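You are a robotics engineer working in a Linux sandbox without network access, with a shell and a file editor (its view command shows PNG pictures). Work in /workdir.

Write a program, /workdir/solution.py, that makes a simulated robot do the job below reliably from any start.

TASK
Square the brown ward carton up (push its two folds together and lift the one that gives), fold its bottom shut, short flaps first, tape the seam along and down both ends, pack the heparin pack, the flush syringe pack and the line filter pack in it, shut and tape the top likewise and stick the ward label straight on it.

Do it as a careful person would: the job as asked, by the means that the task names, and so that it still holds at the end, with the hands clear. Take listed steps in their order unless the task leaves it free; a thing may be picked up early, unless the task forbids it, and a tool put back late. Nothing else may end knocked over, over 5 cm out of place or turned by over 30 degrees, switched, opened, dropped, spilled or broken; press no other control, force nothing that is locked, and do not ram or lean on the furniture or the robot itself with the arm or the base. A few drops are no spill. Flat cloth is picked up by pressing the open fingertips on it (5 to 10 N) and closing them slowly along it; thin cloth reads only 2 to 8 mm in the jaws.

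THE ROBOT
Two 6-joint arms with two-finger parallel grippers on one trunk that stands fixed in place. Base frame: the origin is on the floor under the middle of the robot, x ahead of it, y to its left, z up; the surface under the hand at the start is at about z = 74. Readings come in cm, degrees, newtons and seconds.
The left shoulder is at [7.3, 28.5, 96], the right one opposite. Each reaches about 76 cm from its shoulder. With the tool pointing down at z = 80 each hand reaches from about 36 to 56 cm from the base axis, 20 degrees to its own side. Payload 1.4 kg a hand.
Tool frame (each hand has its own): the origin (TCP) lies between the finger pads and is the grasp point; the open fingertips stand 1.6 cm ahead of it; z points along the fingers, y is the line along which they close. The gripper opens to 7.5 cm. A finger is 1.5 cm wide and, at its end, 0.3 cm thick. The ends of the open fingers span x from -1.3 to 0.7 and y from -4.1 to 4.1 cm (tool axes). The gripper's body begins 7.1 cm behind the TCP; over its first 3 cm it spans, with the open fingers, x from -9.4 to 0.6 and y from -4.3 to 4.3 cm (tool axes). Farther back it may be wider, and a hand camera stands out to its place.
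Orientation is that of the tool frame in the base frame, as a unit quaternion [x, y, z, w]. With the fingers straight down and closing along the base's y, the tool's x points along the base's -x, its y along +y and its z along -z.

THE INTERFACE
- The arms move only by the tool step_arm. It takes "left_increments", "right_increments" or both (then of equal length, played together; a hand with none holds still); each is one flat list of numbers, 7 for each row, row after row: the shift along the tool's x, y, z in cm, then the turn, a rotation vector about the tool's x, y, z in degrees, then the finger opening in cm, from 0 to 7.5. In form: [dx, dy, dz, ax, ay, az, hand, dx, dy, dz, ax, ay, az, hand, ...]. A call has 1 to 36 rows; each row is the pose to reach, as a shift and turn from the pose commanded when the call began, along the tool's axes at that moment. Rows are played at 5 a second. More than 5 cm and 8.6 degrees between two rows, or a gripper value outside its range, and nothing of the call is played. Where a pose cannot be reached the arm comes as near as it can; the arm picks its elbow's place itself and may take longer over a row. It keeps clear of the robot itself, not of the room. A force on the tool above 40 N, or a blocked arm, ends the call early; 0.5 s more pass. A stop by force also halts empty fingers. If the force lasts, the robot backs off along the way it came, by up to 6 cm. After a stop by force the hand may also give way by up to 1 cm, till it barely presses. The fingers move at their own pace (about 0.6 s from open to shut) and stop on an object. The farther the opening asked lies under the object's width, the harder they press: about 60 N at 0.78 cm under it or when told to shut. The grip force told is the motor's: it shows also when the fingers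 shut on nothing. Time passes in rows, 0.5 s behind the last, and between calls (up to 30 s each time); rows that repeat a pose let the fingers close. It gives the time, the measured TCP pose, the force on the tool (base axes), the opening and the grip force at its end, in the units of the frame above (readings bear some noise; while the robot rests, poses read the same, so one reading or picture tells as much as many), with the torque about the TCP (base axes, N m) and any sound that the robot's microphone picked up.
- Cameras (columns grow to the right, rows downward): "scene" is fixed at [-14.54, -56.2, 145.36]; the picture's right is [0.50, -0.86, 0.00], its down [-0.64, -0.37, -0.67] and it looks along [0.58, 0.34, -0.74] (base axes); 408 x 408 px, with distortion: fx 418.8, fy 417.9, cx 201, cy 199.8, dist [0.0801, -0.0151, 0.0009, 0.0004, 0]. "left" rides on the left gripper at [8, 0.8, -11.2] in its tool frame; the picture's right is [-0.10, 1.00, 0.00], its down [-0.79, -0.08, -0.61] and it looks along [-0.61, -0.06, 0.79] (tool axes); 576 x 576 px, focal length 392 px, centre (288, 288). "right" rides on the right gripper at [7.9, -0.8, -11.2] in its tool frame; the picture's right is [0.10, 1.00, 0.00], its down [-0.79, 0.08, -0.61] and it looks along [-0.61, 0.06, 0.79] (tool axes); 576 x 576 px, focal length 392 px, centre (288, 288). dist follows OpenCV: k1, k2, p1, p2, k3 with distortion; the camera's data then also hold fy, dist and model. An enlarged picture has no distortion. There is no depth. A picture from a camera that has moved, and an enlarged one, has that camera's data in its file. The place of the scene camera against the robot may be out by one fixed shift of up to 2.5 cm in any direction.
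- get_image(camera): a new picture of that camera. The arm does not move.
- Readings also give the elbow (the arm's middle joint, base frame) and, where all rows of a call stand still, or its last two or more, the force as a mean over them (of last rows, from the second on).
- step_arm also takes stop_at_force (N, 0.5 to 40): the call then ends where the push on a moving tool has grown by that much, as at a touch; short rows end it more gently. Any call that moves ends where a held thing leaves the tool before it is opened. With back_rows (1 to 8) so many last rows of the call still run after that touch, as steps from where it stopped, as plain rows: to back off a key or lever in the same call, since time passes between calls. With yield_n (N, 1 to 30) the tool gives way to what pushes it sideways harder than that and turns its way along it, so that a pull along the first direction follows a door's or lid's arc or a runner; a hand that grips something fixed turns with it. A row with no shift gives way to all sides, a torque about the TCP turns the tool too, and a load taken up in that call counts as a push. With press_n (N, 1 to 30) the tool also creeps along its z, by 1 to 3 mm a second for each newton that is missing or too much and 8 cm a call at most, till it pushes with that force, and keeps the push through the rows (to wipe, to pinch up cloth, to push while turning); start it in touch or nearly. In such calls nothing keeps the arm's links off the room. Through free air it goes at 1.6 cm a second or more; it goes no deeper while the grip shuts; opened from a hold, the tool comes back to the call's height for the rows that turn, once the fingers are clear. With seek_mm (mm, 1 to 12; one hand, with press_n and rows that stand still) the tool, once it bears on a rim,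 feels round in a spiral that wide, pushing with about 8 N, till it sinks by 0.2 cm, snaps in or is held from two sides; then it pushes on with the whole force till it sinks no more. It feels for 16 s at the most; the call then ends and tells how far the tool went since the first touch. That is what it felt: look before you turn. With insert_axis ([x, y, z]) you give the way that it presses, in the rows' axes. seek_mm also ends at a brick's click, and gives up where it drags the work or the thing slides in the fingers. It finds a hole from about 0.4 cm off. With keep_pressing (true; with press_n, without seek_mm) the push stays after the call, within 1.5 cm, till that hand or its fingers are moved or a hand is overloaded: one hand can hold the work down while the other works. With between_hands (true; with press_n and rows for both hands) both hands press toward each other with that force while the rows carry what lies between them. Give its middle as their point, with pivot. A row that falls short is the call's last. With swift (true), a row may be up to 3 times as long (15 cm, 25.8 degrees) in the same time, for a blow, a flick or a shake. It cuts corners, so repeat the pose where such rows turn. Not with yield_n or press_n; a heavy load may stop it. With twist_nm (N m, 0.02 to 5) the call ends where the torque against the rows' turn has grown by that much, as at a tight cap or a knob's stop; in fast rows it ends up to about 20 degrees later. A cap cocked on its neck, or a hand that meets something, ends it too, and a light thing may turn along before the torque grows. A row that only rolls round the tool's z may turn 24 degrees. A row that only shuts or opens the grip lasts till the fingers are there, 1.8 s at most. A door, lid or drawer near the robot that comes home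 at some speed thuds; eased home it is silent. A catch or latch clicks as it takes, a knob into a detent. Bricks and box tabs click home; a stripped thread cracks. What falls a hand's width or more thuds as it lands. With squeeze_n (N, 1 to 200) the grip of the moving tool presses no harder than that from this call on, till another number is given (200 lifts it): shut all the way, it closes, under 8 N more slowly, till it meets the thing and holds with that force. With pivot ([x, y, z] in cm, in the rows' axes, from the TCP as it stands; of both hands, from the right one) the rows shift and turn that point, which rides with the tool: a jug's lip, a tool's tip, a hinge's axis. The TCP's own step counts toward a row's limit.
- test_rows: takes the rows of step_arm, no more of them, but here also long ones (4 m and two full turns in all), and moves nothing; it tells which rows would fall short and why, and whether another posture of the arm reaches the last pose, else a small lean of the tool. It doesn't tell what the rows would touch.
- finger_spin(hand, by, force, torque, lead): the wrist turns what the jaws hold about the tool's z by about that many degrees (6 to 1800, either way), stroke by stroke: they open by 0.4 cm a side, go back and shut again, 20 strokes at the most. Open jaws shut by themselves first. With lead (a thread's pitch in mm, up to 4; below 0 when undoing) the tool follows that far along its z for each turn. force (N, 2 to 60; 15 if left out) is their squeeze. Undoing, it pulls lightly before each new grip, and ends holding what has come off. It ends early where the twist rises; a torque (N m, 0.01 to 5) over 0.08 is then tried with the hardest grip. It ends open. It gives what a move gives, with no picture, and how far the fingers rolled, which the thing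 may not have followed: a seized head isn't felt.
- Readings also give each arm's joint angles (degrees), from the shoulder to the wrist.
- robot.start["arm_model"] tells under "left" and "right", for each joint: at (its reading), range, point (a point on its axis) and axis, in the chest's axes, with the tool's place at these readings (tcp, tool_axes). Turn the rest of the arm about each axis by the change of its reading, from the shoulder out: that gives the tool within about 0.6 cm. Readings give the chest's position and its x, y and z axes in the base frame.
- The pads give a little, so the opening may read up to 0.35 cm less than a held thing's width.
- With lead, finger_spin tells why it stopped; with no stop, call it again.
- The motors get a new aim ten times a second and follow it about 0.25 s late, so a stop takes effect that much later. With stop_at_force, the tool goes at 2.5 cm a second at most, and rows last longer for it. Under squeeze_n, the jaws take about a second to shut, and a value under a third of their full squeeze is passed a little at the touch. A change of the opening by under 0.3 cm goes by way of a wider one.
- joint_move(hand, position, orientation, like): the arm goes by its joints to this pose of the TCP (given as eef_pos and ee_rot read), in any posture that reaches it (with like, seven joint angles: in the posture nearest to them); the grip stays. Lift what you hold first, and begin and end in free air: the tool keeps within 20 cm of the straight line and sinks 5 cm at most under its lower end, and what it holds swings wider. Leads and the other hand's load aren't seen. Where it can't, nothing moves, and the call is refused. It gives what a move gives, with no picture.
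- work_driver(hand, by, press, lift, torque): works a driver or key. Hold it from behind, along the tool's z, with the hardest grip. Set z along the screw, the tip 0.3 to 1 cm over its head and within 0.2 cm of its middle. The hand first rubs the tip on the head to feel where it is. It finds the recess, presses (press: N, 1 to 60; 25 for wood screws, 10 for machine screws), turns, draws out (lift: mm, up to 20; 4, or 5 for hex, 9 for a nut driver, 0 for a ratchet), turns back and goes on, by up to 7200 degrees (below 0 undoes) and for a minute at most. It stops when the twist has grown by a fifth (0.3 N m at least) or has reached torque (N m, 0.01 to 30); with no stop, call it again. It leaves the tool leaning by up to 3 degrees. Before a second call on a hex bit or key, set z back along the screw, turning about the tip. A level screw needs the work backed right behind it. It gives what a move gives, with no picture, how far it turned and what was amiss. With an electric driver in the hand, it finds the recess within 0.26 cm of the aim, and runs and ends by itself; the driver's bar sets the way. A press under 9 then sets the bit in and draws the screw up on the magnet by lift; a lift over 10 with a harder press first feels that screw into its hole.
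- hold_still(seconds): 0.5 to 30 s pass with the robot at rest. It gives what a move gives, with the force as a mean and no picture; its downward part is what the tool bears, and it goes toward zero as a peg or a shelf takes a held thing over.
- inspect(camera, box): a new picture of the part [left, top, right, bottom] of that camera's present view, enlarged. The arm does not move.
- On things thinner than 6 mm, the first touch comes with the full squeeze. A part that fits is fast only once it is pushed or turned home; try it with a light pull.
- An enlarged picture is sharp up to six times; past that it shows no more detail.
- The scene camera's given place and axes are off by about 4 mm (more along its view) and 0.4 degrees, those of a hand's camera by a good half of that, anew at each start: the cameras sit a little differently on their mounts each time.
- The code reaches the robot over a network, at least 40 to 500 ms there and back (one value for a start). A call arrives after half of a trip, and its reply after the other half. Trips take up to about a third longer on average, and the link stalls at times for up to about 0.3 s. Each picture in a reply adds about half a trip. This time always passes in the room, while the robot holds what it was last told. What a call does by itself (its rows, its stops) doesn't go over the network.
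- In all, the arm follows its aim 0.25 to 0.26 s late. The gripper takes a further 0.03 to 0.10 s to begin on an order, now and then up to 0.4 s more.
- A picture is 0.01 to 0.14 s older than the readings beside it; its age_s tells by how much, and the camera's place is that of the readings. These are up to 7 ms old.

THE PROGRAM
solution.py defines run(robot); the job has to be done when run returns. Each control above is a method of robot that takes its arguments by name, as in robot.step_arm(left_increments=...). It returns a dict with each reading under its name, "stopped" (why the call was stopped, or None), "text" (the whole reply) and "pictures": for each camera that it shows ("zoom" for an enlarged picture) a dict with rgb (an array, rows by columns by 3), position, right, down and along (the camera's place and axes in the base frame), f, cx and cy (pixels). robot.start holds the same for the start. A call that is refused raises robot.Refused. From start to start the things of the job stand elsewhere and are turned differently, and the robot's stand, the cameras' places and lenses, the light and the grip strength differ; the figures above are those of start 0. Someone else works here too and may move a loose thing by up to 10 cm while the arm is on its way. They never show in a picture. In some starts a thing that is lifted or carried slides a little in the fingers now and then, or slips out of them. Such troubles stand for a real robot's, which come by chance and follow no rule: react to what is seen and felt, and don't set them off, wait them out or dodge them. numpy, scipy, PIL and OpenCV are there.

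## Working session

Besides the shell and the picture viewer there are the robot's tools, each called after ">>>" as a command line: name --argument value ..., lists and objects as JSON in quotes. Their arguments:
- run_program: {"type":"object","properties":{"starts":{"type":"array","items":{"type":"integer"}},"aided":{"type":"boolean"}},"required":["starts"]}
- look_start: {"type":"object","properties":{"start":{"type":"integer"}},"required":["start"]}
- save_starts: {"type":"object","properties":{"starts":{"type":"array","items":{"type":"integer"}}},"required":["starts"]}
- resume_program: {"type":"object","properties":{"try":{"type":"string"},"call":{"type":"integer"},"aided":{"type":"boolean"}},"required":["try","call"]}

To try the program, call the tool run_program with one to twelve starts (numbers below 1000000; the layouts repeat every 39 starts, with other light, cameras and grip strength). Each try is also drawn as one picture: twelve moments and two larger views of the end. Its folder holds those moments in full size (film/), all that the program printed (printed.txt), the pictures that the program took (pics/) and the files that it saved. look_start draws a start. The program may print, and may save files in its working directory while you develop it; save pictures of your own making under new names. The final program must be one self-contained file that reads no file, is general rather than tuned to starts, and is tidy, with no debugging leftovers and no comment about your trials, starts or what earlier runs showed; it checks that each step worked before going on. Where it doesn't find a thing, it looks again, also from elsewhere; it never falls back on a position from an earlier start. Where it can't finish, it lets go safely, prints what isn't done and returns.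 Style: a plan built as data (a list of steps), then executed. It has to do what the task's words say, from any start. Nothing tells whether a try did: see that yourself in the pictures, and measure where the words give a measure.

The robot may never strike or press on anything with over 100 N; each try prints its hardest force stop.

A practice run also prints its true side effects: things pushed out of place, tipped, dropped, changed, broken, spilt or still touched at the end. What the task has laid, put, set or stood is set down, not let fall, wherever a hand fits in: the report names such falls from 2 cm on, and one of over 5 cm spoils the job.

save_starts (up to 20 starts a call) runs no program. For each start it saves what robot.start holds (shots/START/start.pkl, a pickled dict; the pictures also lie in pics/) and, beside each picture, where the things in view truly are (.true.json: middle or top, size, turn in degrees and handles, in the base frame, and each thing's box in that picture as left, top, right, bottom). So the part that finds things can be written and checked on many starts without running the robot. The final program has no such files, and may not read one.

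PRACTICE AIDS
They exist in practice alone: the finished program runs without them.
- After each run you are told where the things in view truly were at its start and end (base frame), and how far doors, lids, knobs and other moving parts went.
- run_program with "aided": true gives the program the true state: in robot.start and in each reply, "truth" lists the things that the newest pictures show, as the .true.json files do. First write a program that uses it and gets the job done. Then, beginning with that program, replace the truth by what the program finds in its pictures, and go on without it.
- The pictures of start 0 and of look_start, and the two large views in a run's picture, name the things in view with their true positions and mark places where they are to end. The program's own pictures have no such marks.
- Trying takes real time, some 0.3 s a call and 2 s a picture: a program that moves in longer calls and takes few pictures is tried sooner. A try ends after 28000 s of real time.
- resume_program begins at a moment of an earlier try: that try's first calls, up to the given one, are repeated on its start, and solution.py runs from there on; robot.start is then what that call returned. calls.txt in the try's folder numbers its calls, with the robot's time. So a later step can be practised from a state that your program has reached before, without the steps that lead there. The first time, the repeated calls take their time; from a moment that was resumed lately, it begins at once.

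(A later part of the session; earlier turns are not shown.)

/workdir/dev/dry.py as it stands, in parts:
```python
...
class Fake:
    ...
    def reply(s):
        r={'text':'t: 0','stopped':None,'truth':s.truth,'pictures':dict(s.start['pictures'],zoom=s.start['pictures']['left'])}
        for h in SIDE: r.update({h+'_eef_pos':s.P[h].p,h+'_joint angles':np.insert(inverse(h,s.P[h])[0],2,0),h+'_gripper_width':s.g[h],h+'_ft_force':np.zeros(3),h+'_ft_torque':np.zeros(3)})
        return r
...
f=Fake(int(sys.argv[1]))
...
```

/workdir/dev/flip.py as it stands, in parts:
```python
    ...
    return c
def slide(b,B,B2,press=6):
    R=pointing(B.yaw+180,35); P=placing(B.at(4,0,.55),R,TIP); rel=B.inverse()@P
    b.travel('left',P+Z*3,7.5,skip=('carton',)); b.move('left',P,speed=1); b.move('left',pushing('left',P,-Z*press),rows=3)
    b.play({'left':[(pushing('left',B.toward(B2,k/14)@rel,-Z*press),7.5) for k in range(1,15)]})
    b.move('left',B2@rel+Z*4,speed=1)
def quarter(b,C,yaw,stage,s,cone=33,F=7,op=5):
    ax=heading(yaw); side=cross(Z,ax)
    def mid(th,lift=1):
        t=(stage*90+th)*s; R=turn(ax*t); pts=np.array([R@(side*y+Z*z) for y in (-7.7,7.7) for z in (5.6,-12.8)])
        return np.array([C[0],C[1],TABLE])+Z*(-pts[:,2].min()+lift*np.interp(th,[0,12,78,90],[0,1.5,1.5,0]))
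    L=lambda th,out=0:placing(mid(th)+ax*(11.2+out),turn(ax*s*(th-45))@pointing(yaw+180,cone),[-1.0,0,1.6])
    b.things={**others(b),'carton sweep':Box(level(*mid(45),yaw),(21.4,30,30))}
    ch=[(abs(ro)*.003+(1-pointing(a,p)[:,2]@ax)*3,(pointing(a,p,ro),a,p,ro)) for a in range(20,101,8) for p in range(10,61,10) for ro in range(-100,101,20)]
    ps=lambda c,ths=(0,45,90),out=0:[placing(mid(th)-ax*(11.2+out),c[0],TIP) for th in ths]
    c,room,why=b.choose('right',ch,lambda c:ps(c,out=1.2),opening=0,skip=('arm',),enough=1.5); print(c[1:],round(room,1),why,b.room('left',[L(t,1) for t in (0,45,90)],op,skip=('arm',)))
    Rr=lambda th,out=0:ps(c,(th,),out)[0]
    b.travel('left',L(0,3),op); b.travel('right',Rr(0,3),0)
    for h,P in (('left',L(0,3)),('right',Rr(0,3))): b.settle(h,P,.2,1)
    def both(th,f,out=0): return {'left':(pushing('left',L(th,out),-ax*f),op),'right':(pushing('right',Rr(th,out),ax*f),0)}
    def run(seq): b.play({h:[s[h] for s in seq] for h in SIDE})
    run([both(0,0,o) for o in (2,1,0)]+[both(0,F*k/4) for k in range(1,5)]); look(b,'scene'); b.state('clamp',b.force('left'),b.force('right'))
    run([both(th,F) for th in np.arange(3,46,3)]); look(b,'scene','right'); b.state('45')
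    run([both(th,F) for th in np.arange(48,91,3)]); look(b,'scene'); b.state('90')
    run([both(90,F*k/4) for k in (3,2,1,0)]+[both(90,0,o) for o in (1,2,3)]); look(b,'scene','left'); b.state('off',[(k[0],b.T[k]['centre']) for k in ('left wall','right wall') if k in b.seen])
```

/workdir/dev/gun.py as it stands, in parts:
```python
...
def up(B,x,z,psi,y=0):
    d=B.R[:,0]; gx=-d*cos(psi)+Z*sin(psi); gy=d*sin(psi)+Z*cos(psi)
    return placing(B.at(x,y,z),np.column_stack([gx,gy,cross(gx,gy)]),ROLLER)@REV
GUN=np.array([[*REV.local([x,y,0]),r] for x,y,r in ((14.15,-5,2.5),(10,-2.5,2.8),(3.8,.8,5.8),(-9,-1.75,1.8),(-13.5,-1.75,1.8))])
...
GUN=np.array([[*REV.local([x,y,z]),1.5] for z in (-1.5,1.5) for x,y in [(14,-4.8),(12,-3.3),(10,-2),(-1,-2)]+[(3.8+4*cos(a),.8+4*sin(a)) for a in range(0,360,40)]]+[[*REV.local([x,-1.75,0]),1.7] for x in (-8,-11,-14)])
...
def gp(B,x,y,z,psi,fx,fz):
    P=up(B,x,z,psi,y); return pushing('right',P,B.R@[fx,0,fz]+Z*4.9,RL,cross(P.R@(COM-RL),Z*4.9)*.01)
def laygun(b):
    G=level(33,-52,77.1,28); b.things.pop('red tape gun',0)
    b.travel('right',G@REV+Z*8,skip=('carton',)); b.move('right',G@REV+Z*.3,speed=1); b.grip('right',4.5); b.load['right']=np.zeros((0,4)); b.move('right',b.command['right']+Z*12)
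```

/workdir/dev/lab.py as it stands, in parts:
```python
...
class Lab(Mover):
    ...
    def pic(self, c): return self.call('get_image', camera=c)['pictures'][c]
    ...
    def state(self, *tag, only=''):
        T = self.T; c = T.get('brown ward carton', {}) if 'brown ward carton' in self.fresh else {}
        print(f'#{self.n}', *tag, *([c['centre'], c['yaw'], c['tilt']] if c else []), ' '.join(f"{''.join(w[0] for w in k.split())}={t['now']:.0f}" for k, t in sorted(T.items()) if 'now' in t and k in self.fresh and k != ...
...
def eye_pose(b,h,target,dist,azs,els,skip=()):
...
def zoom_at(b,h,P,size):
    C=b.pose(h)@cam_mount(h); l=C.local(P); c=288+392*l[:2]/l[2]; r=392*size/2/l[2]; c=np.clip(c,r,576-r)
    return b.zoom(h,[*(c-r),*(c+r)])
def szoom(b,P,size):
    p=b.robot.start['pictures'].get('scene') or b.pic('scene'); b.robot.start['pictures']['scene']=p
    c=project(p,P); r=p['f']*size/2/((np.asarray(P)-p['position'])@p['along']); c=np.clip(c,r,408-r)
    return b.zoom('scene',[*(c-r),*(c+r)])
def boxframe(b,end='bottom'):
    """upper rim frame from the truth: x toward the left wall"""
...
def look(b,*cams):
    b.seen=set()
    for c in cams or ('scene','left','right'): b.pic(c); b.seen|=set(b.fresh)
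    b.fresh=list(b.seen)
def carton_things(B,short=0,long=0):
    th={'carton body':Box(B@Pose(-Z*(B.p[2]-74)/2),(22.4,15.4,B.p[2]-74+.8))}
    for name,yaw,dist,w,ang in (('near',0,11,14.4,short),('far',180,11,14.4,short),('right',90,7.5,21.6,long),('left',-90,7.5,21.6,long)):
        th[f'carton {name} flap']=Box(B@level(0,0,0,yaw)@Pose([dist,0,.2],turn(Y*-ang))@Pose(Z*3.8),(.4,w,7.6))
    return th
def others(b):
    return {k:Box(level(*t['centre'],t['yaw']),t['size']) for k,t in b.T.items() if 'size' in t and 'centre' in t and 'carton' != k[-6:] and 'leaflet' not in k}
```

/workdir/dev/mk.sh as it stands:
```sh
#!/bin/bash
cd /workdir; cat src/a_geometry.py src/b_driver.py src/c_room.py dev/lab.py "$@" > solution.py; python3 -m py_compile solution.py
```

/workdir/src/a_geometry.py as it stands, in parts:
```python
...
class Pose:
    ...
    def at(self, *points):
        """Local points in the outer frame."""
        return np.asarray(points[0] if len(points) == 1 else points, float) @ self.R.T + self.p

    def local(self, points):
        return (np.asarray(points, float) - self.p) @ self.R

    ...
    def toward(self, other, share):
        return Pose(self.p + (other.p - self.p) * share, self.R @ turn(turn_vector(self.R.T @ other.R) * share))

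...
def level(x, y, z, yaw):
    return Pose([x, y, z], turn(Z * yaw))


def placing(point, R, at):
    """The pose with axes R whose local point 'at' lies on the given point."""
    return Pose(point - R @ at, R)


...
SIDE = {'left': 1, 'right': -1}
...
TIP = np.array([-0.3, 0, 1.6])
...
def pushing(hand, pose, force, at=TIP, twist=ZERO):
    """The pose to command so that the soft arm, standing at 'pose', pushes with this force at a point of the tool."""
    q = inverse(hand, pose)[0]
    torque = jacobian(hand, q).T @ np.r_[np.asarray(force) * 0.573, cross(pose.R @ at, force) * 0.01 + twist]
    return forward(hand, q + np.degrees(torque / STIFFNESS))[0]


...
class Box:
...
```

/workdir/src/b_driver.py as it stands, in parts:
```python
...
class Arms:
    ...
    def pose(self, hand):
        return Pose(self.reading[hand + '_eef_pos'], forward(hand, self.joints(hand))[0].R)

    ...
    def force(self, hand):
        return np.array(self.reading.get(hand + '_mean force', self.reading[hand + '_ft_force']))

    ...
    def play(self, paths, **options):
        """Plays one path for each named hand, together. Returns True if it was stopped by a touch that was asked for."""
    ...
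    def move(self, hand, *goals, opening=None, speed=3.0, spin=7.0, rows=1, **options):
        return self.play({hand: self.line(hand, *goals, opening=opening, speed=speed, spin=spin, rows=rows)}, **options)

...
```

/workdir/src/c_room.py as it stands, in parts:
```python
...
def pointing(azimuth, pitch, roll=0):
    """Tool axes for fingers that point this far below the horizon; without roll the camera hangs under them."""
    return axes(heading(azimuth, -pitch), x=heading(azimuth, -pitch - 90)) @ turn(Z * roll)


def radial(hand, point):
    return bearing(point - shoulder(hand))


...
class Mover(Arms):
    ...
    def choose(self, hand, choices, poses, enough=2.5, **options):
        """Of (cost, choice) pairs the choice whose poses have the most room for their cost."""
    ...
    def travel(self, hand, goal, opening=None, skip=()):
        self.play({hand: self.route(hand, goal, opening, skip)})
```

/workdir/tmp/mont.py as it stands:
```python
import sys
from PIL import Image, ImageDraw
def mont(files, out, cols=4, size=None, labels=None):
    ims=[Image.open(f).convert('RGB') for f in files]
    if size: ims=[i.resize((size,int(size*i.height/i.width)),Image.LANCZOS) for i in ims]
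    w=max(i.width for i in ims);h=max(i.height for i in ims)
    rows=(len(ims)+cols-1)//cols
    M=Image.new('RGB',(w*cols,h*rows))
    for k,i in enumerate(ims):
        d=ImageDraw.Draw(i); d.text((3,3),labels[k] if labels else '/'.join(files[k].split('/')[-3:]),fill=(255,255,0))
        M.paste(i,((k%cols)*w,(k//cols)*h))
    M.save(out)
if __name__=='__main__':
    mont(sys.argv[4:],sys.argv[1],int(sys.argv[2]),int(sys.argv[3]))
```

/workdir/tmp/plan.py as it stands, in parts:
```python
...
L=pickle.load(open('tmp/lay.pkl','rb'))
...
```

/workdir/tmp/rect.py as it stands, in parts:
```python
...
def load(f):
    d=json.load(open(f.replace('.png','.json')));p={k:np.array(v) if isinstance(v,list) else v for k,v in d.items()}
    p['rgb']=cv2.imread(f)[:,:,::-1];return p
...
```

View /workdir/tmp/m.png

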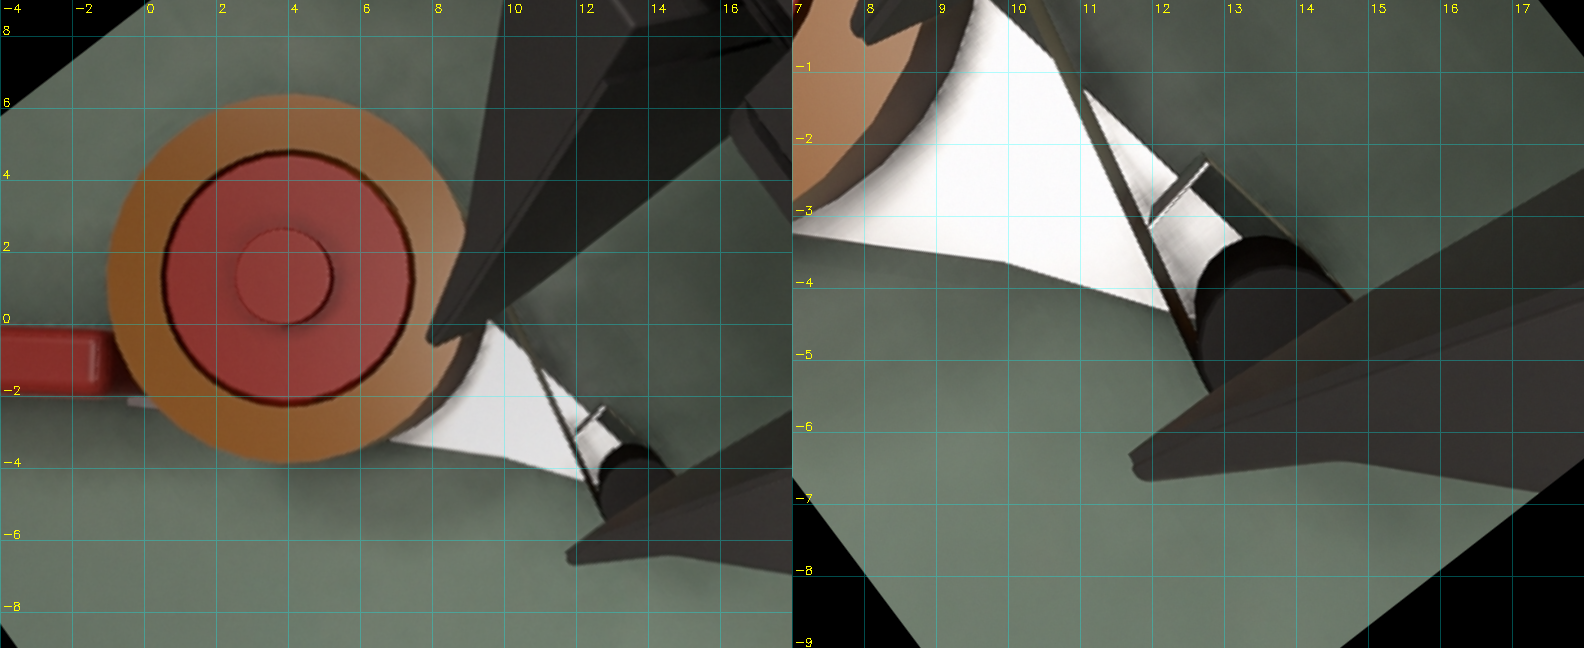

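```bash
cd /workdir; sed -n 257,261p runs/044*/calls.txt; python3 - <<'E'
s=open('dev/flip.py').read()
i=s.index('def slide'); j=s.index('def quarter')
s=s[:i]+'''def slide(b,B,B2,press=4):
    P={}
    for h,x in (('left',7),('right',-6)):
        ch=[(abs(p-55)*.02+abs(ro)*.005+abs(a)*.01,pointing(radial(h,B.at(x,0,0))+a,p,ro)) for a in (-20,0,20) for p in (40,50,60,70) for ro in (-60,-30,0,30,60)]
        ps=lambda R,ks=(0,7,14),up=0:[placing(B.toward(B2,k/14).at(x,3,.55+up),R,TIP) for k in ks]
        R,room,why=b.choose(h,ch,lambda R:ps(R,up=1.5),opening=0,skip=('arm','flap'),enough=1); print(h,round(room,1),why)
        P[h]=ps(R,range(15)); b.travel(h,P[h][0]+Z*3,0)
    b.play({h:[(p,0) for p in [P[h][0]+Z*k for k in (2,1,0)]+[pushing(h,p,-Z*press) for p in P[h][:1]*3+P[h]+P[h][-1:]]+[P[h][-1]+Z*k for k in (0,1,2,4)]] for h in SIDE})
'''+s[j:]
s=s.replace("    b.things={**others(b),'carton sweep'","    keep=b.things; b.things={**others(b),'carton sweep'").replace("    b.travel('left',L(0,3),op)","    b.things=keep; b.travel('left',L(0,3),op)")
open('dev/flip.py','w').write(s)
E
cat > dev/p2.py <<'E'
def trial(b):
    b.opening['left']=0; b.opening['right']=0; real=hasattr(b.robot,'joint_move')
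    B=level(44.7,-26,91.8,136)
    if real: b.command['left']=pushing('left',b.pose('left'),-Z*20)
    def step(x,z,psi):
        b.move('right',gp(B,x,0,z,psi,0,0),speed=.5,spin=3); print((x,z,psi),B.local(b.pose('right').at(RL)),B.R.T@b.force('right'))
        return 'snap' in b.reading['text']
    for k,s in enumerate([(13.5,-4.6,-35),(15,-4.6,-35),(17,-4.6,-35),(19,-4.6,-35),(21,-4.6,-35),(21,-6,-55),(20,-8,-70),(19,-10,-70),(19,-12,-70),(21,-12,-70)]):
        if step(*s): break
        if k in (2,4,6): szoom(b,B.at(14,0,-3),24)
    szoom(b,B.at(14,0,-3),24)
    b.move('right',up(B,21,-4,-60),up(B,20,6,-60),up(B,-5,6,-80),speed=2)
    b.move('left',b.pose('left')+(Z*3+B.R[:,0]*22),speed=1.5); b.pic('left'); b.load['right']=GUN; laygun(b); look(b)
    if real: B=boxframe(b)
    b.things={**others(b),**carton_things(B,90,90)}; print(B.p,B.yaw)
    B2=level(45,-24,91.8,106); slide(b,B,B2); look(b); b.state(); B=boxframe(b) if real else B2; print(B.p,B.yaw)
    b.things={**others(b),**carton_things(B,90,90)}
    if abs(B.yaw-106)>10: return
    quarter(b,B.p,B.yaw,0,1); b.things=others(b); quarter(b,B.p,B.yaw,1,1)
    b.move('left',b.command['left']+Z*15); look(b); b.state()
E
dev/mk.sh dev/gun.py dev/flip.py dev/p2.py; cat > tmp/pre.py <<'E'
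B=level(44.7,-26,91.8,136)
f.P['left']=placing(B.at(3,-5.6,.6),pointing(-85,40,-20),TIP)
f.P['right']=up(B,12.4,-4.6,-35); f.g={'left':0,'right':0}
f.start.update({k:v for k,v in f.reply().items() if k!='pictures'})
for t in f.truth:
    if 'gun' in t['name']: t['centre']=[35,-52.7,76.9]; t['yaw']=32
f.W={k:v for k,v in f.W.items() if 'carton' not in k and 'gun' not in k}
E
PRE="$(cat tmp/pre.py)" python3 dev/dry.py 22 v | grep -v '^(.*\[0\|^#' | cut -c1-200
```

```text
257 480.7 s step_arm
258 481.0 s get_image
259 483.5 s step_arm
260 483.8 s get_image
261 484.2 s get_image
[ 44.7 -26.   91.8] 136.0
left 1.3 reach
right 1.6 carton body
[ 45.  -24.   91.8] 106.0
(68, 30, 60) 1.5 carton sweep (np.float64(1.8489814380996006), 'carton sweep')
(76, 40, 60) 1.5 carton sweep (np.float64(1.8489814380996006), 'carton sweep')
call 5: r mast -0.2
call 6: r mast -1.9
call 8: r mast -1.4 58 calls
```

```bash
cd /workdir; sed -i 's/(19,-4.6,-35),(21,-4.6,-35),(21,-6,-55)/(18,-4.6,-35),(19.3,-4.6,-35),(19.5,-6,-55)/; s/up(B,21,-4,-60),up(B,20,6,-60)/up(B,19,-4,-60),up(B,18,6,-60)/' dev/p2.py; dev/mk.sh dev/gun.py dev/flip.py dev/p2.py; PRE="$(cat tmp/pre.py)" python3 dev/dry.py 22
```

```text
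call 6: r mast -0.5 58 calls
```

>>> resume_program --try "044_start22" --call 259 --aided true

```text
start 22: the program ran to its end; ended at 543 s after 31 calls; force stops 0; side effects: none; picture: runs/046_start22/film.png
truly, at the start (base frame, cm): brown ward carton middle [51.3, -27.7, 74.2], turned -133.0 degrees; heparin pack middle [60.4, -4.8, 76.1], turned -135.0 degrees; brown ward carton inside top [47.9, -24.5, 81.8], turned -133.0 degrees; flush syringe pack middle [67.6, -9.9, 75.8], turned -116.0 degrees; line filter pack middle [73.7, -28.7, 76.0], turned 63.0 degrees; ward label middle [79.2, -13.8, 81.5], turned -128.0 degrees; brown ward carton back bottom flap middle [34.4, -32.4, 75.1], turned to 0.0 degrees (shut 90.0, open 0.0); brown ward carton back wall middle [41.1, -38.7, 75.1], turned to 178.0 degrees (shut 90.0, open 0.0); brown ward carton front bottom flap middle [44.6, -21.5, 74.2], turned to 0.0 degrees (shut 90.0, open 0.0); brown ward carton left bottom flap middle [47.3, -19.2, 74.8], turned to 0.0 degrees (shut 90.0, open 0.0); red tape gun middle [26.2, -54.9, 76.9], turned -41.0 degrees; brown ward carton back top flap middle [47.7, -44.9, 75.1], turned to 0.0 degrees (shut 90.0, open 0.0); brown ward carton left wall middle [53.7, -25.2, 74.8], turned to 2.0 degrees (shut 90.0, open 0.0); brown ward carton front top flap middle [58.0, -34.0, 74.2], turned to 0.0 degrees (shut 90.0, open 0.0); brown ward carton left top flap middle [60.1, -31.1, 74.8], turned to 0.0 degrees (shut 90.0, open 0.0)
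truly, at the end (base frame, cm): brown ward carton middle [40.3, -27.4, 86.9], turned -52.0 degrees; heparin pack middle [60.4, -4.8, 76.1], turned -135.0 degrees; brown ward carton inside top [46.3, -22.6, 91.6], turned -52.0 degrees; flush syringe pack middle [67.6, -9.9, 75.8], turned -116.0 degrees; line filter pack middle [73.7, -28.7, 76.0], turned 63.0 degrees; ward label middle [79.2, -13.8, 81.5], turned -128.0 degrees; brown ward carton left bottom flap middle [41.8, -17.0, 91.8], turned to 90.0 degrees (shut 90.0, open 0.0); brown ward carton front bottom flap middle [43.3, -25.0, 92.2], turned to 90.2 degrees (shut 90.0, open 0.0); brown ward carton left wall middle [39.5, -13.9, 86.9], turned to 88.7 degrees (shut 90.0, open 0.0); brown ward carton back bottom flap middle [49.6, -20.5, 92.2], turned to 90.3 degrees (shut 90.0, open 0.0); brown ward carton right bottom flap middle [51.1, -28.5, 91.8], turned to 90.0 degrees (shut 90.0, open 0.0); brown ward carton back wall middle [52.6, -18.1, 86.9], turned to 91.3 degrees (shut 90.0, open 0.0); brown ward carton right wall middle [53.4, -31.5, 86.9], turned to 88.7 degrees (shut 90.0, open 0.0); brown ward carton left top flap middle [39.5, -13.9, 78.2], turned to -1.0 degrees (shut 90.0, open 0.0); brown ward carton front top flap middle [40.3, -27.4, 77.8], turned to -0.9 degrees (shut 90.0, open 0.0); red tape gun middle [29.7, -58.1, 76.9], turned 16.0 degrees
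truly, parts that move: brown ward carton back bottom flap turns from 90 (shut) to 0 (open) degrees: 0 at the start, 0 to 90.3 on the way, 90.3 at the end; brown ward carton back wall turns from 90 (shut) to 0 (open) degrees: 178 at the start, 91.3 to 178 on the way, 91.3 at the end; brown ward carton front bottom flap turns from 90 (shut) to 0 (open) degrees: 0 at the start, 0 to 90.3 on the way, 90.2 at the end; brown ward carton left bottom flap turns from 90 (shut) to 0 (open) degrees: 0 at the start, 0 to 90 on the way, 90 at the end; brown ward carton back top flap turns from 90 (shut) to 0 (open) degrees: 0 at the start, 0 to 3.2 on the way, 2 at the end; brown ward carton left wall turns from 90 (shut) to 0 (open) degrees: 2 at the start, 2 to 88.7 on the way, 88.7 at the end; brown ward carton front top flap turns from 90 (shut) to 0 (open) degrees: 0 at the start, -1.2 to 1.2 on the way, -0.9 at the end; brown ward carton left top flap turns from 90 (shut) to 0 (open) degrees: 0 at the start, -1.1 to 0 on the way, -1 at the end
  ! 1 ['heard: rip']
(13.5, -4.6, -35) [13.15  0.24 -3.87] [ 4.81 -0.23 -5.8 ]
(15, -4.6, -35) [13.28  1.22 -3.29] [-0.83  1.15 -5.3 ]
(17, -4.6, -35) [14.51  1.78 -2.99] [-1.53  1.3  -4.1 ]
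(18, -4.6, -35) [15.36  1.82 -3.11] [-2.33  0.39 -3.2 ]
(19.3, -4.6, -35) [16.73  1.71 -3.33] [-1.26  0.87 -3.8 ]
(19.5, -6, -55) [16.79  1.28 -4.36] [ 0.2  -0.78 -4.6 ]
(20, -8, -70) [16.88  1.26 -6.17] [-0.05  0.92 -5.  ]
(19, -10, -70) [16.41  1.03 -7.93] [ 2.34  0.17 -1.8 ]
(19, -12, -70) [17.27 -0.33 -9.35] [7.88 1.49 1.5 ]
  ! 14 ['heard: snap']
(21, -12, -70) [ 17.7    1.19 -10.36] [-0.49  0.5  -5.5 ]
[ 44.76 -26.33  91.8 ] 135.6325252088132
left 0.9 reach
right 1.6 carton body
#31 [40.3, -27.4, 86.9] -52.0 90 bbf=90 btf=2 fbf=90 ftf=-1 lbf=90 ltf=-1 lw=89 rbf=90 rw=89
[ 46.45 -22.73  91.8 ] 127.91520222782134
```

```bash
cd /workdir; ls runs/046*/pics | grep png | tail -14 | tr '\n' ' '; R=runs/046_start22/pics; python3 tmp/mont.py tmp/m.png 3 520 $(ls $R/*zoom.png | tail -4) $(ls $R/*left.png | tail -3 | head -1) $(ls $R/*scene.png | tail -1)
```

```text
317_scene.png 318_zoom.png 321_zoom.png 324_zoom.png 328_zoom.png 331_left.png 337_scene.png 338_left.png 339_right.png 343_scene.png 344_left.png 345_right.png 
```

View /workdir/tmp/m.png

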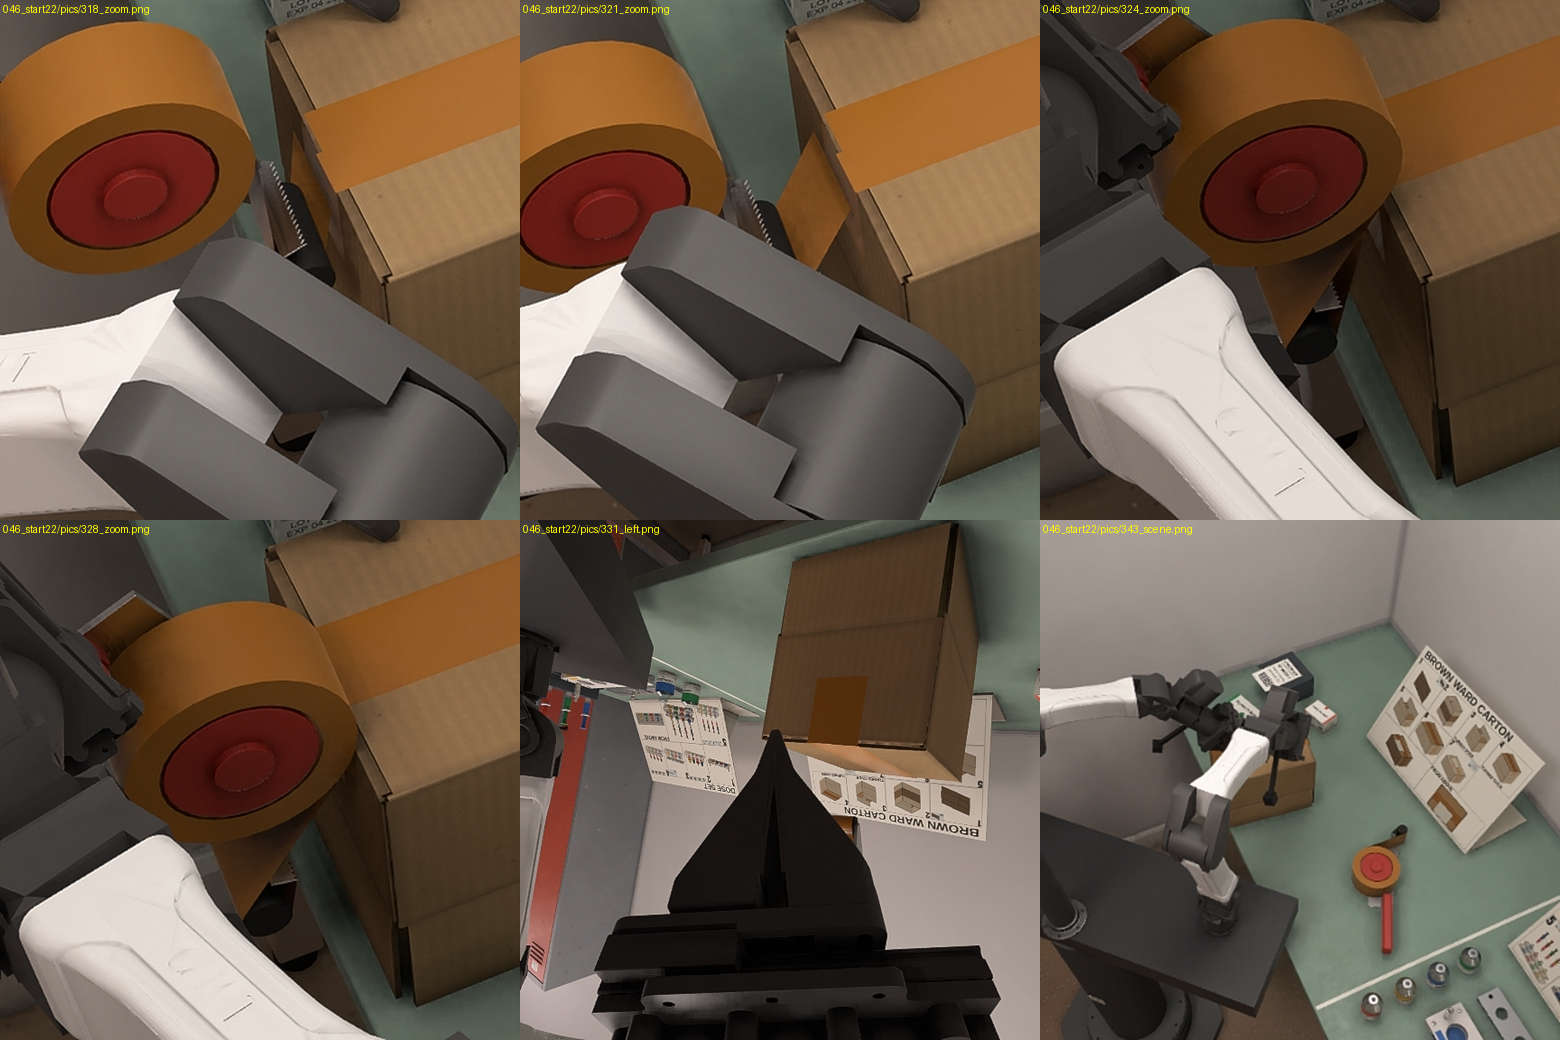

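```bash
cd /workdir; tail -4 runs/046*/calls.txt; cat > dev/p3.py <<'E'
def trial(b):
    b.opening['left']=0; b.opening['right']=0; real=hasattr(b.robot,'joint_move')
    look(b); B=level(46.45,-22.73,91.8,128); b.things={**others(b),**carton_things(B,90,90)}
    R=pointing(25,45); P=placing(B.at(9,10,-7),R,TIP); b.travel('right',P); b.move('right',P-B.R[:,1]*10,speed=1); b.move('right',P+Z*4)
    look(b); B=boxframe(b) if real else level(49,-21,91.8,106); print(B.p,B.yaw)
    b.things={**others(b),**carton_things(B,90,90)}
    if abs(B.yaw-106)>11: return
    quarter(b,B.p,B.yaw,0,1); b.things=others(b); quarter(b,B.p,B.yaw,1,1)
    b.move('left',b.command['left']+Z*15); look(b); b.state()
E
dev/mk.sh dev/gun.py dev/flip.py dev/p3.py; cat > tmp/pre.py <<'E'
B=level(45,-24,91.8,106)
f.P['left']=placing(B.at(7,3,5),pointing(-50,45),TIP)
f.P['right']=placing(B.at(-6,3,5),pointing(0,55),TIP); f.g={'left':0,'right':0}
f.start.update({k:v for k,v in f.reply().items() if k!='pictures'})
f.W={k:v for k,v in f.W.items() if 'carton' not in k}
E
PRE="$(cat tmp/pre.py)" python3 dev/dry.py 22 v | grep -v '^#' | cut -c1-200
```

```text
287 541.3 s step_arm
288 541.5 s get_image
289 542.0 s get_image
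290 542.4 s get_image
[ 49.  -21.   91.8] 106.0
(68, 20, 0) 1.6 carton sweep (np.float64(1.8489814380996006), 'carton sweep')
(76, 30, 0) 1.6 carton sweep (np.float64(1.8489814380996006), 'carton sweep')
call 5: r other arm -2.5
call 6: r other arm -1.4 37 calls
```

```bash
cd /workdir; sed -i "s/    R=pointing(25,45);/    b.travel('left',Pose([36,0,100],pointing(-45,45))); R=pointing(25,45);/" dev/p3.py; dev/mk.sh dev/gun.py dev/flip.py dev/p3.py;PRE="$(cat tmp/pre.py)" python3 dev/dry.py 22
```

```text
dry run clean 38 calls
```

>>> resume_program --try "046_start22" --call 287 --aided true

```text
start 22: the program ran to its end; ended at 603 s after 41 calls; force stops 0; side effects: none; picture: runs/047_start22/film.png
truly, at the start (base frame, cm): brown ward carton middle [51.3, -27.7, 74.2], turned -133.0 degrees; heparin pack middle [60.4, -4.8, 76.1], turned -135.0 degrees; brown ward carton inside top [47.9, -24.5, 81.8], turned -133.0 degrees; flush syringe pack middle [67.6, -9.9, 75.8], turned -116.0 degrees; line filter pack middle [73.7, -28.7, 76.0], turned 63.0 degrees; ward label middle [79.2, -13.8, 81.5], turned -128.0 degrees; brown ward carton back bottom flap middle [34.4, -32.4, 75.1], turned to 0.0 degrees (shut 90.0, open 0.0); brown ward carton back wall middle [41.1, -38.7, 75.1], turned to 178.0 degrees (shut 90.0, open 0.0); brown ward carton front bottom flap middle [44.6, -21.5, 74.2], turned to 0.0 degrees (shut 90.0, open 0.0); brown ward carton left bottom flap middle [47.3, -19.2, 74.8], turned to 0.0 degrees (shut 90.0, open 0.0); red tape gun middle [26.2, -54.9, 76.9], turned -41.0 degrees; brown ward carton back top flap middle [47.7, -44.9, 75.1], turned to 0.0 degrees (shut 90.0, open 0.0); brown ward carton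 left wall middle [53.7, -25.2, 74.8], turned to 2.0 degrees (shut 90.0, open 0.0); brown ward carton front top flap middle [58.0, -34.0, 74.2], turned to 0.0 degrees (shut 90.0, open 0.0); brown ward carton left top flap middle [60.1, -31.1, 74.8], turned to 0.0 degrees (shut 90.0, open 0.0)
truly, at the end (base frame, cm): brown ward carton middle [58.0, -17.8, 83.5], turned -71.0 degrees; heparin pack middle [60.4, -4.7, 76.1], turned -135.0 degrees; brown ward carton inside top [52.3, -19.8, 76.9], turned -71.0 degrees; flush syringe pack middle [67.6, -9.9, 75.8], turned -116.0 degrees; line filter pack middle [73.7, -28.7, 76.0], turned 63.0 degrees; ward label middle [79.2, -13.8, 81.5], turned -128.0 degrees; brown ward carton right wall middle [54.7, -30.9, 81.4], turned to 88.7 degrees (shut 90.0, open 0.0); brown ward carton left top flap middle [45.1, -10.5, 89.8], turned to -1.0 degrees (shut 90.0, open 0.0); brown ward carton right bottom flap middle [54.7, -26.9, 76.6], turned to 89.8 degrees (shut 90.0, open 0.0); brown ward carton right top flap middle [52.4, -31.7, 89.8], turned to 0.4 degrees (shut 90.0, open 0.0); brown ward carton left wall middle [47.4, -9.8, 81.4], turned to 88.7 degrees (shut 90.0, open 0.0); brown ward carton back bottom flap middle [49.0, -21.2, 75.2], turned to 90.1 degrees (shut 90.0, open 0.0); brown ward carton front top flap middle [55.6, -18.6, 92.3], turned to -0.8 degrees (shut 90.0, open 0.0); brown ward carton back wall middle [44.2, -22.9, 79.2], turned to 91.3 degrees (shut 90.0, open 0.0); brown ward carton front bottom flap middle [55.9, -18.5, 77.4], turned to 90.1 degrees (shut 90.0, open 0.0); brown ward carton back top flap middle [41.8, -23.7, 88.0], turned to 1.3 degrees (shut 90.0, open 0.0)
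truly, parts that move: brown ward carton back bottom flap turns from 90 (shut) to 0 (open) degrees: 0 at the start, 0 to 90.3 on the way, 90.1 at the end; brown ward carton back wall turns from 90 (shut) to 0 (open) degrees: 178 at the start, 91.3 to 178 on the way, 91.3 at the end; brown ward carton front bottom flap turns from 90 (shut) to 0 (open) degrees: 0 at the start, 0 to 90.2 on the way, 90.1 at the end; brown ward carton left bottom flap turns from 90 (shut) to 0 (open) degrees: 0 at the start, 0 to 90 on the way, 89.8 at the end; brown ward carton back top flap turns from 90 (shut) to 0 (open) degrees: 0 at the start, 0 to 3.1 on the way, 1.3 at the end; brown ward carton left wall turns from 90 (shut) to 0 (open) degrees: 2 at the start, 2 to 88.7 on the way, 88.7 at the end; brown ward carton front top flap turns from 90 (shut) to 0 (open) degrees: 0 at the start, -0.9 to 0.7 on the way, -0.8 at the end; brown ward carton left top flap turns from 90 (shut) to 0 (open) degrees: 0 at the start, -1 to 0 on the way, -1 at the end
[ 51.23 -20.83  91.8 ] 107.87260431941914
(68, 20, 0) 1.5 carton sweep (np.float64(1.8489814380996024), 'carton sweep')
#15 clamp [-1.2  6.2 -0.1] [-0.6 -3.6 -1. ] [43.8, -22.5, 87.1] -73.0 90 bbf=90 fbf=90 ftf=-1 lbf=90 ltf=-1 lw=89 rw=89
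#18 45 [46.0, -21.8, 95.6] -72.0 134 bbf=90 btf=1 fbf=90 ftf=-1 lbf=90 ltf=-1 lw=89 rw=89
#20 90 [51.1, -20.0, 89.6] -72.0 179 bbf=90 btf=1 fbf=90 ftf=-1 lbf=90 ltf=-1 lw=89 rw=89
#23 off [('l', [47.7, -9.5, 81.8]), ('r', [55.0, -30.7, 81.9])] [51.3, -19.9, 89.5] -71.0 180 bbf=90 btf=1 fbf=90 ftf=-1 lbf=90 ltf=-1 lw=89 rw=89
(76, 30, 0) 1.6 carton sweep (np.float64(1.8489814380996024), 'carton sweep')
#29 clamp [-2.4  6.1  1.1] [-0.1 -4.8 -0.7] [51.5, -20.1, 89.7] -72.0 180 bbf=90 btf=1 fbf=90 ftf=-1 lbf=90 ltf=-1 lw=89 rw=89
#32 45 [55.8, -18.8, 91.0] -73.0 146 bbf=90 btf=1 fbf=90 lbf=90 ltf=-1 lw=89 rbf=90 rw=89
#34 90 [58.3, -17.9, 83.6] -72.0 106 bbf=90 btf=1 fbf=90 lbf=90 ltf=-1 lw=89 rbf=90 rw=89
#37 off [('l', [47.4, -9.8, 81.4]), ('r', [54.7, -30.9, 81.4])] [58.0, -17.8, 83.5] -71.0 106 bbf=90 btf=1 fbf=90 lbf=90 ltf=-1 lw=89 rbf=90 rw=89
#41 [58.0, -17.8, 83.5] -71.0 106 bbf=90 btf=1 fbf=90 ftf=-1 ltf=-1 lw=89 rbf=90 rw=89
```

```bash
cd /workdir; R=runs/047_start22/pics; python3 tmp/mont.py tmp/m.png 4 400 $(ls $R/*.png | tail -12)
```

```text
(no output)
```

View /workdir/tmp/m.png

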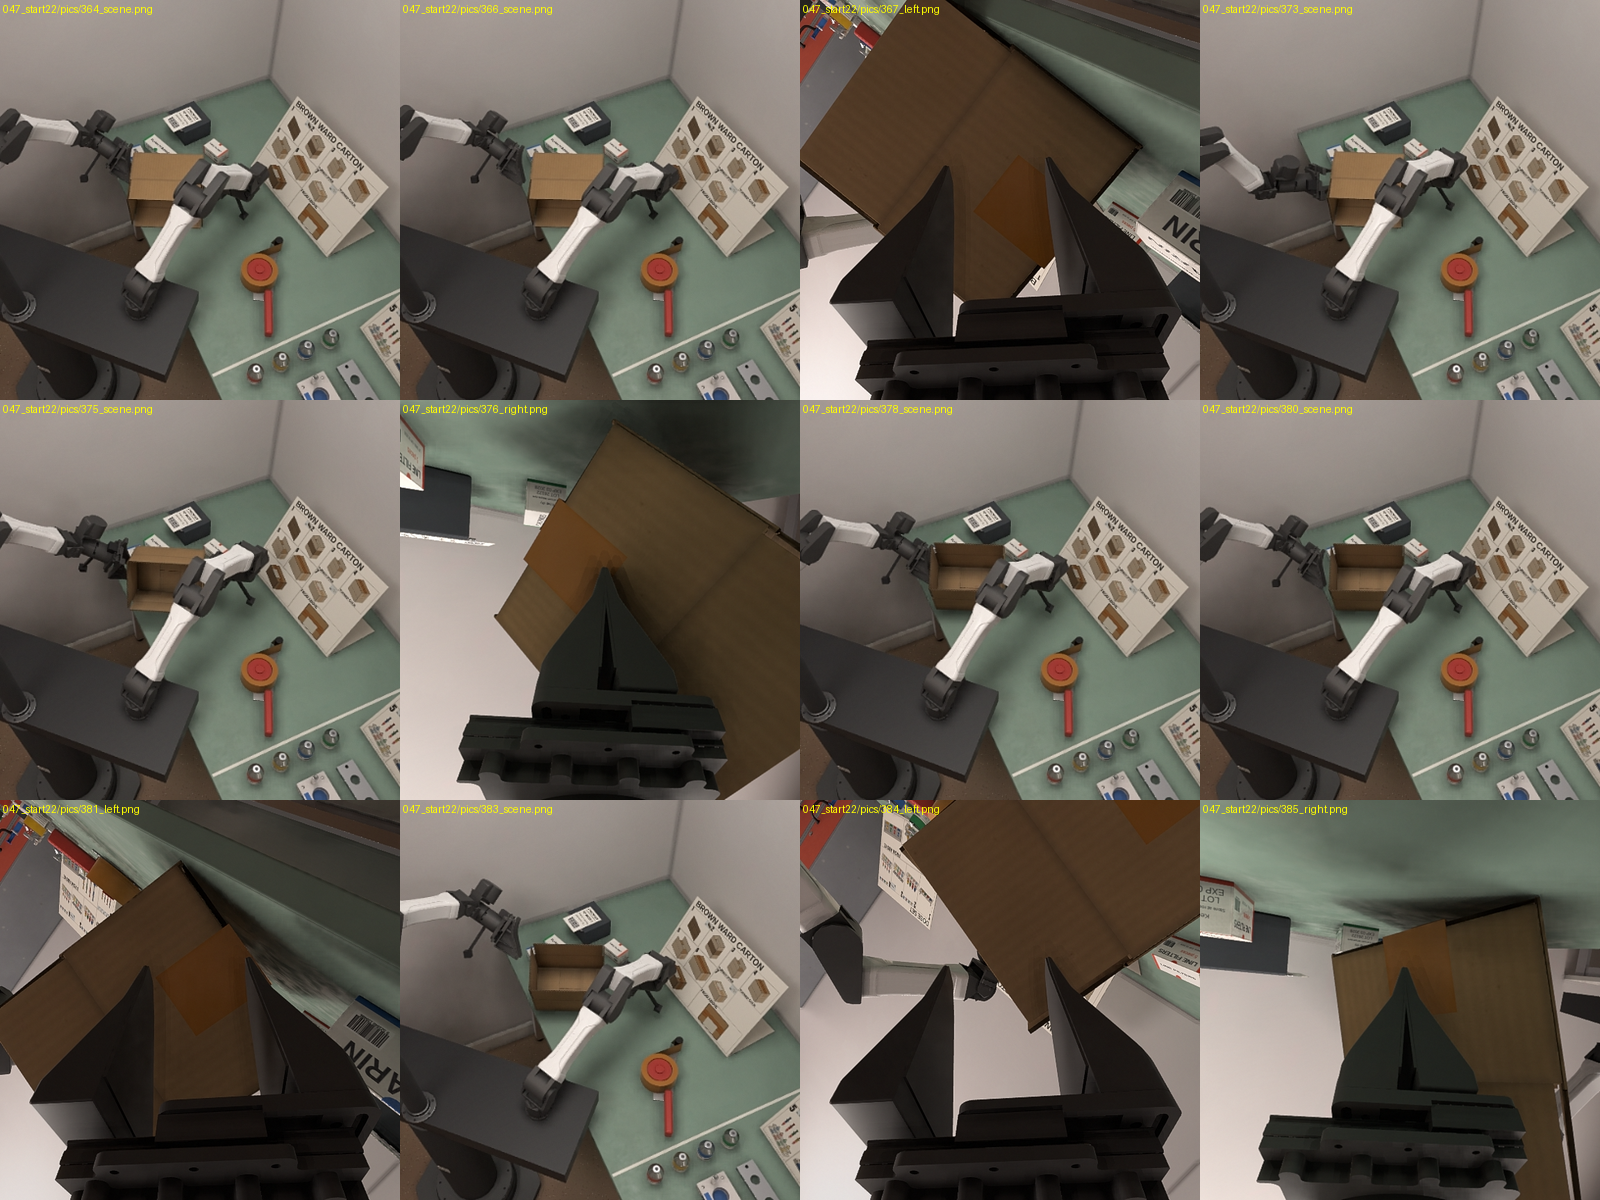

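```bash
cd /workdir; cat tmp/plan.py; python3 - <<'E'
import json,glob,numpy as np
for n in range(39):
    T={}
    for f in glob.glob(f'/workdir/shots/{n}/pics/*.true.json'):
        for t in json.load(open(f))['things']: T[t['name']]=t
    l=T.get('ward label'); g=T.get('red tape gun')
    s=f"{n}:"
    if l:
        c=np.array(l['centre']); s+=f" L({c[0]:.0f},{c[1]:.0f}){l['yaw']:.0f} dl{np.hypot(c[0]-6,c[1]-30):.0f} dr{np.hypot(c[0]-6,c[1]+30):.0f}"
    if g: s+=f" G({g['centre'][0]:.0f},{g['centre'][1]:.0f}){g['yaw']:.0f}"
    print(s,end=' | ' if n%2==0 else '\n')
E
```

```text
import pickle,numpy as np,cv2,sys
L=pickle.load(open('tmp/lay.pkl','rb'))
def az(a): return np.array([np.cos(np.radians(a)),np.sin(np.radians(a))])
S=1.9
def px(p): return (int(80-p[1]*S),int(180-p[0]*S))
tiles=[]
for s,T in L.items():
    im=np.full((200,230,3),255,np.uint8)
    def box(c,sz,yaw,col):
        a,b=az(yaw)*sz[0]/2,az(yaw+90)*sz[1]/2;c=np.array(c[:2])
        cv2.polylines(im,[np.array([px(c+i*a+j*b) for i,j in((1,1),(1,-1),(-1,-1),(-1,1))])],True,col,1,cv2.LINE_AA)
    box((4.25,0),(24.5,86),0,(90,90,90))
    for y in(30,-30): cv2.circle(im,px((6,y)),3,(0,0,0),-1); cv2.circle(im,px((6,y)),int(50*S),(220,220,220),1)
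    t=T['inside']; u=az(t['yaw']+180); v=az(t['yaw']+270); C=np.array(t['top'][:2])-4.7*v-7.5*u
    box(C,(37,25.2),t['yaw'],(0,90,170))
    for n,t in T.items():
        if n!='brown ward carton' and 'size' in t and 'centre' in t and 'yaw' in t:
            col={'heparin pack':(255,0,0),'flush syringe pack':(0,160,0),'line filter pack':(0,0,255),'ward label':(0,0,0)}.get(n,(200,0,200))
            box(t['centre'],t['size'],t['yaw'],col)
    cv2.putText(im,str(s),(2,12),0,.45,(0,0,0));cv2.rectangle(im,(0,0),(229,199),(0,0,0))
    tiles.append(im)
tiles.append(tiles[0]*0)
cv2.imwrite('tmp/m.png',np.vstack([np.hstack(tiles[i:i+8]) for i in range(0,40,8)]))
0: L(61,-15)-102 dl71 dr57 | 1: L(75,-19)-150 dl85 dr70
2: L(70,-11)-135 dl76 dr67 G(10,-52)-35 | 3: L(72,-21)-169 dl83 dr66 G(17,-63)-17
4: L(70,-2)-142 dl71 dr70 G(13,-50)-58 | 5: L(72,-12)-127 dl78 dr69 G(17,-63)-47
6: L(74,-14)-135 dl81 dr69 | 7: L(64,-26)-162 dl81 dr58 G(6,-60)-23
8: L(67,-7)-135 dl71 dr65 G(6,-49)-35 | 9: L(77,-16)-116 dl85 dr73
10: L(76,-5)-148 dl78 dr74 | 11: L(77,-9)-123 dl81 dr74 G(12,-50)-50
12: L(67,-7)-135 dl71 dr65 | 13: L(72,-0)-145 dl73 dr73 G(18,-41)-43
14: L(77,-11)-135 dl82 dr74 | 15: L(72,-18)-151 dl81 dr67
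16: L(78,-9)-148 dl82 dr75 | 17: L(54,33)-71 dl49 dr80 G(40,-39)-11
18: L(70,-18)-135 dl80 dr65 G(10,-59)-35 | 19: L(74,-14)-135 dl81 dr69 G(13,-56)-35
20: L(74,-14)-135 dl81 dr69 G(13,-56)-35 | 21: L(70,-22)-125 dl83 dr65
22: L(79,-14)-128 dl85 dr75 G(26,-55)-41 | 23: L(71,-14)-145 dl78 dr67 G(7,-53)-29
24: L(72,-23)-109 dl85 dr67 G(10,-51)-16 | 25: L(60,-9)-135 dl66 dr58
26: L(77,-9)-148 dl81 dr74 G(16,-51)-22 | 27: L(78,-26)-135 dl91 dr72 G(22,-59)-48
28: L(73,-14)-153 dl80 dr69 G(11,-54)-28 | 29: L(70,-18)-135 dl80 dr65 G(10,-59)-35
30: L(68,-10)-112 dl74 dr65 G(10,-50)-38 | 31: L(70,-18)-135 dl80 dr65 G(10,-59)-35
32: L(74,-21)-135 dl85 dr68 G(13,-63)-35 | 33: L(70,-7)-148 dl74 dr68 G(17,-57)-45
34: L(72,-17)-122 dl81 dr67 G(23,-51)-19 | 35: L(65,-13)-114 dl73 dr61 G(3,-55)-27
36: L(63,-18)-135 dl74 dr58 G(2,-59)-35 | 37: L(68,-34)-129 dl89 dr62
38: L(70,-32)-124 dl88 dr64 | 
```

```bash
cd /workdir; tail -5 runs/047*/calls.txt; cat > dev/l1.py <<'E'
def trial(b):
    b.opening['left']=5; b.opening['right']=0
    look(b); B=level(51,-20.5,84.8,108); b.things={**others(b),'carton':Box(level(51,-20.5,84,108),(23,19,21))}
    t=b.T['ward label']; L=level(*t['centre'],t['yaw']); print(t)
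    b.travel('right',Pose([38,-52,100],pointing(-35,60)),7.5,skip=('carton',))
    szoom(b,L.p,24); szoom(b,[64,-52,84],46)
    for h,azs,els,d in (('left',[-30,-20,-10],[20],26),('right',[20,30,40],[55],30)):
        P=eye_pose(b,h,L.p,d,azs,els); b.travel(h,P,7.5); b.pic(h); zoom_at(b,h,L.p,20)
E
dev/mk.sh dev/l1.py; PRE="$(cat tmp/pre.py)" python3 dev/dry.py 22 v | cut -c1-200
```

```text
324 599.4 s get_image
325 601.4 s step_arm
326 601.7 s get_image
327 602.3 s get_image
328 602.7 s get_image
{'name': 'ward label', 'centre': [79.2, -13.8, 81.5], 'size': [7.6, 11.4, 0.0], 'yaw': -128.0, 'tilt': 0, 'foot_top_z': [81.4, 81.6]}
eye tight -0.036273756730125506 (-10, 20, 80)
dry run clean 12 calls
```

```bash
cd /workdir; sed -i "s/(('left',\[-30,-20,-10\],\[20\],26),('right',\[20,30,40\],\[55\],30))/(('right',[20,30,40],[55],30),('right',[-30,-20,-10,0],[10,15,20],24))/" dev/l1.py; dev/mk.sh dev/l1.py; PRE="$(cat tmp/pre.py)" python3 dev/dry.py 22 v | cut -c1-200
```

```text
{'name': 'ward label', 'centre': [79.2, -13.8, 81.5], 'size': [7.6, 11.4, 0.0], 'yaw': -128.0, 'tilt': 0, 'foot_top_z': [81.4, 81.6]}
eye tight 0.4583031332246819 (20, 55, 300)
dry run clean 12 calls
```

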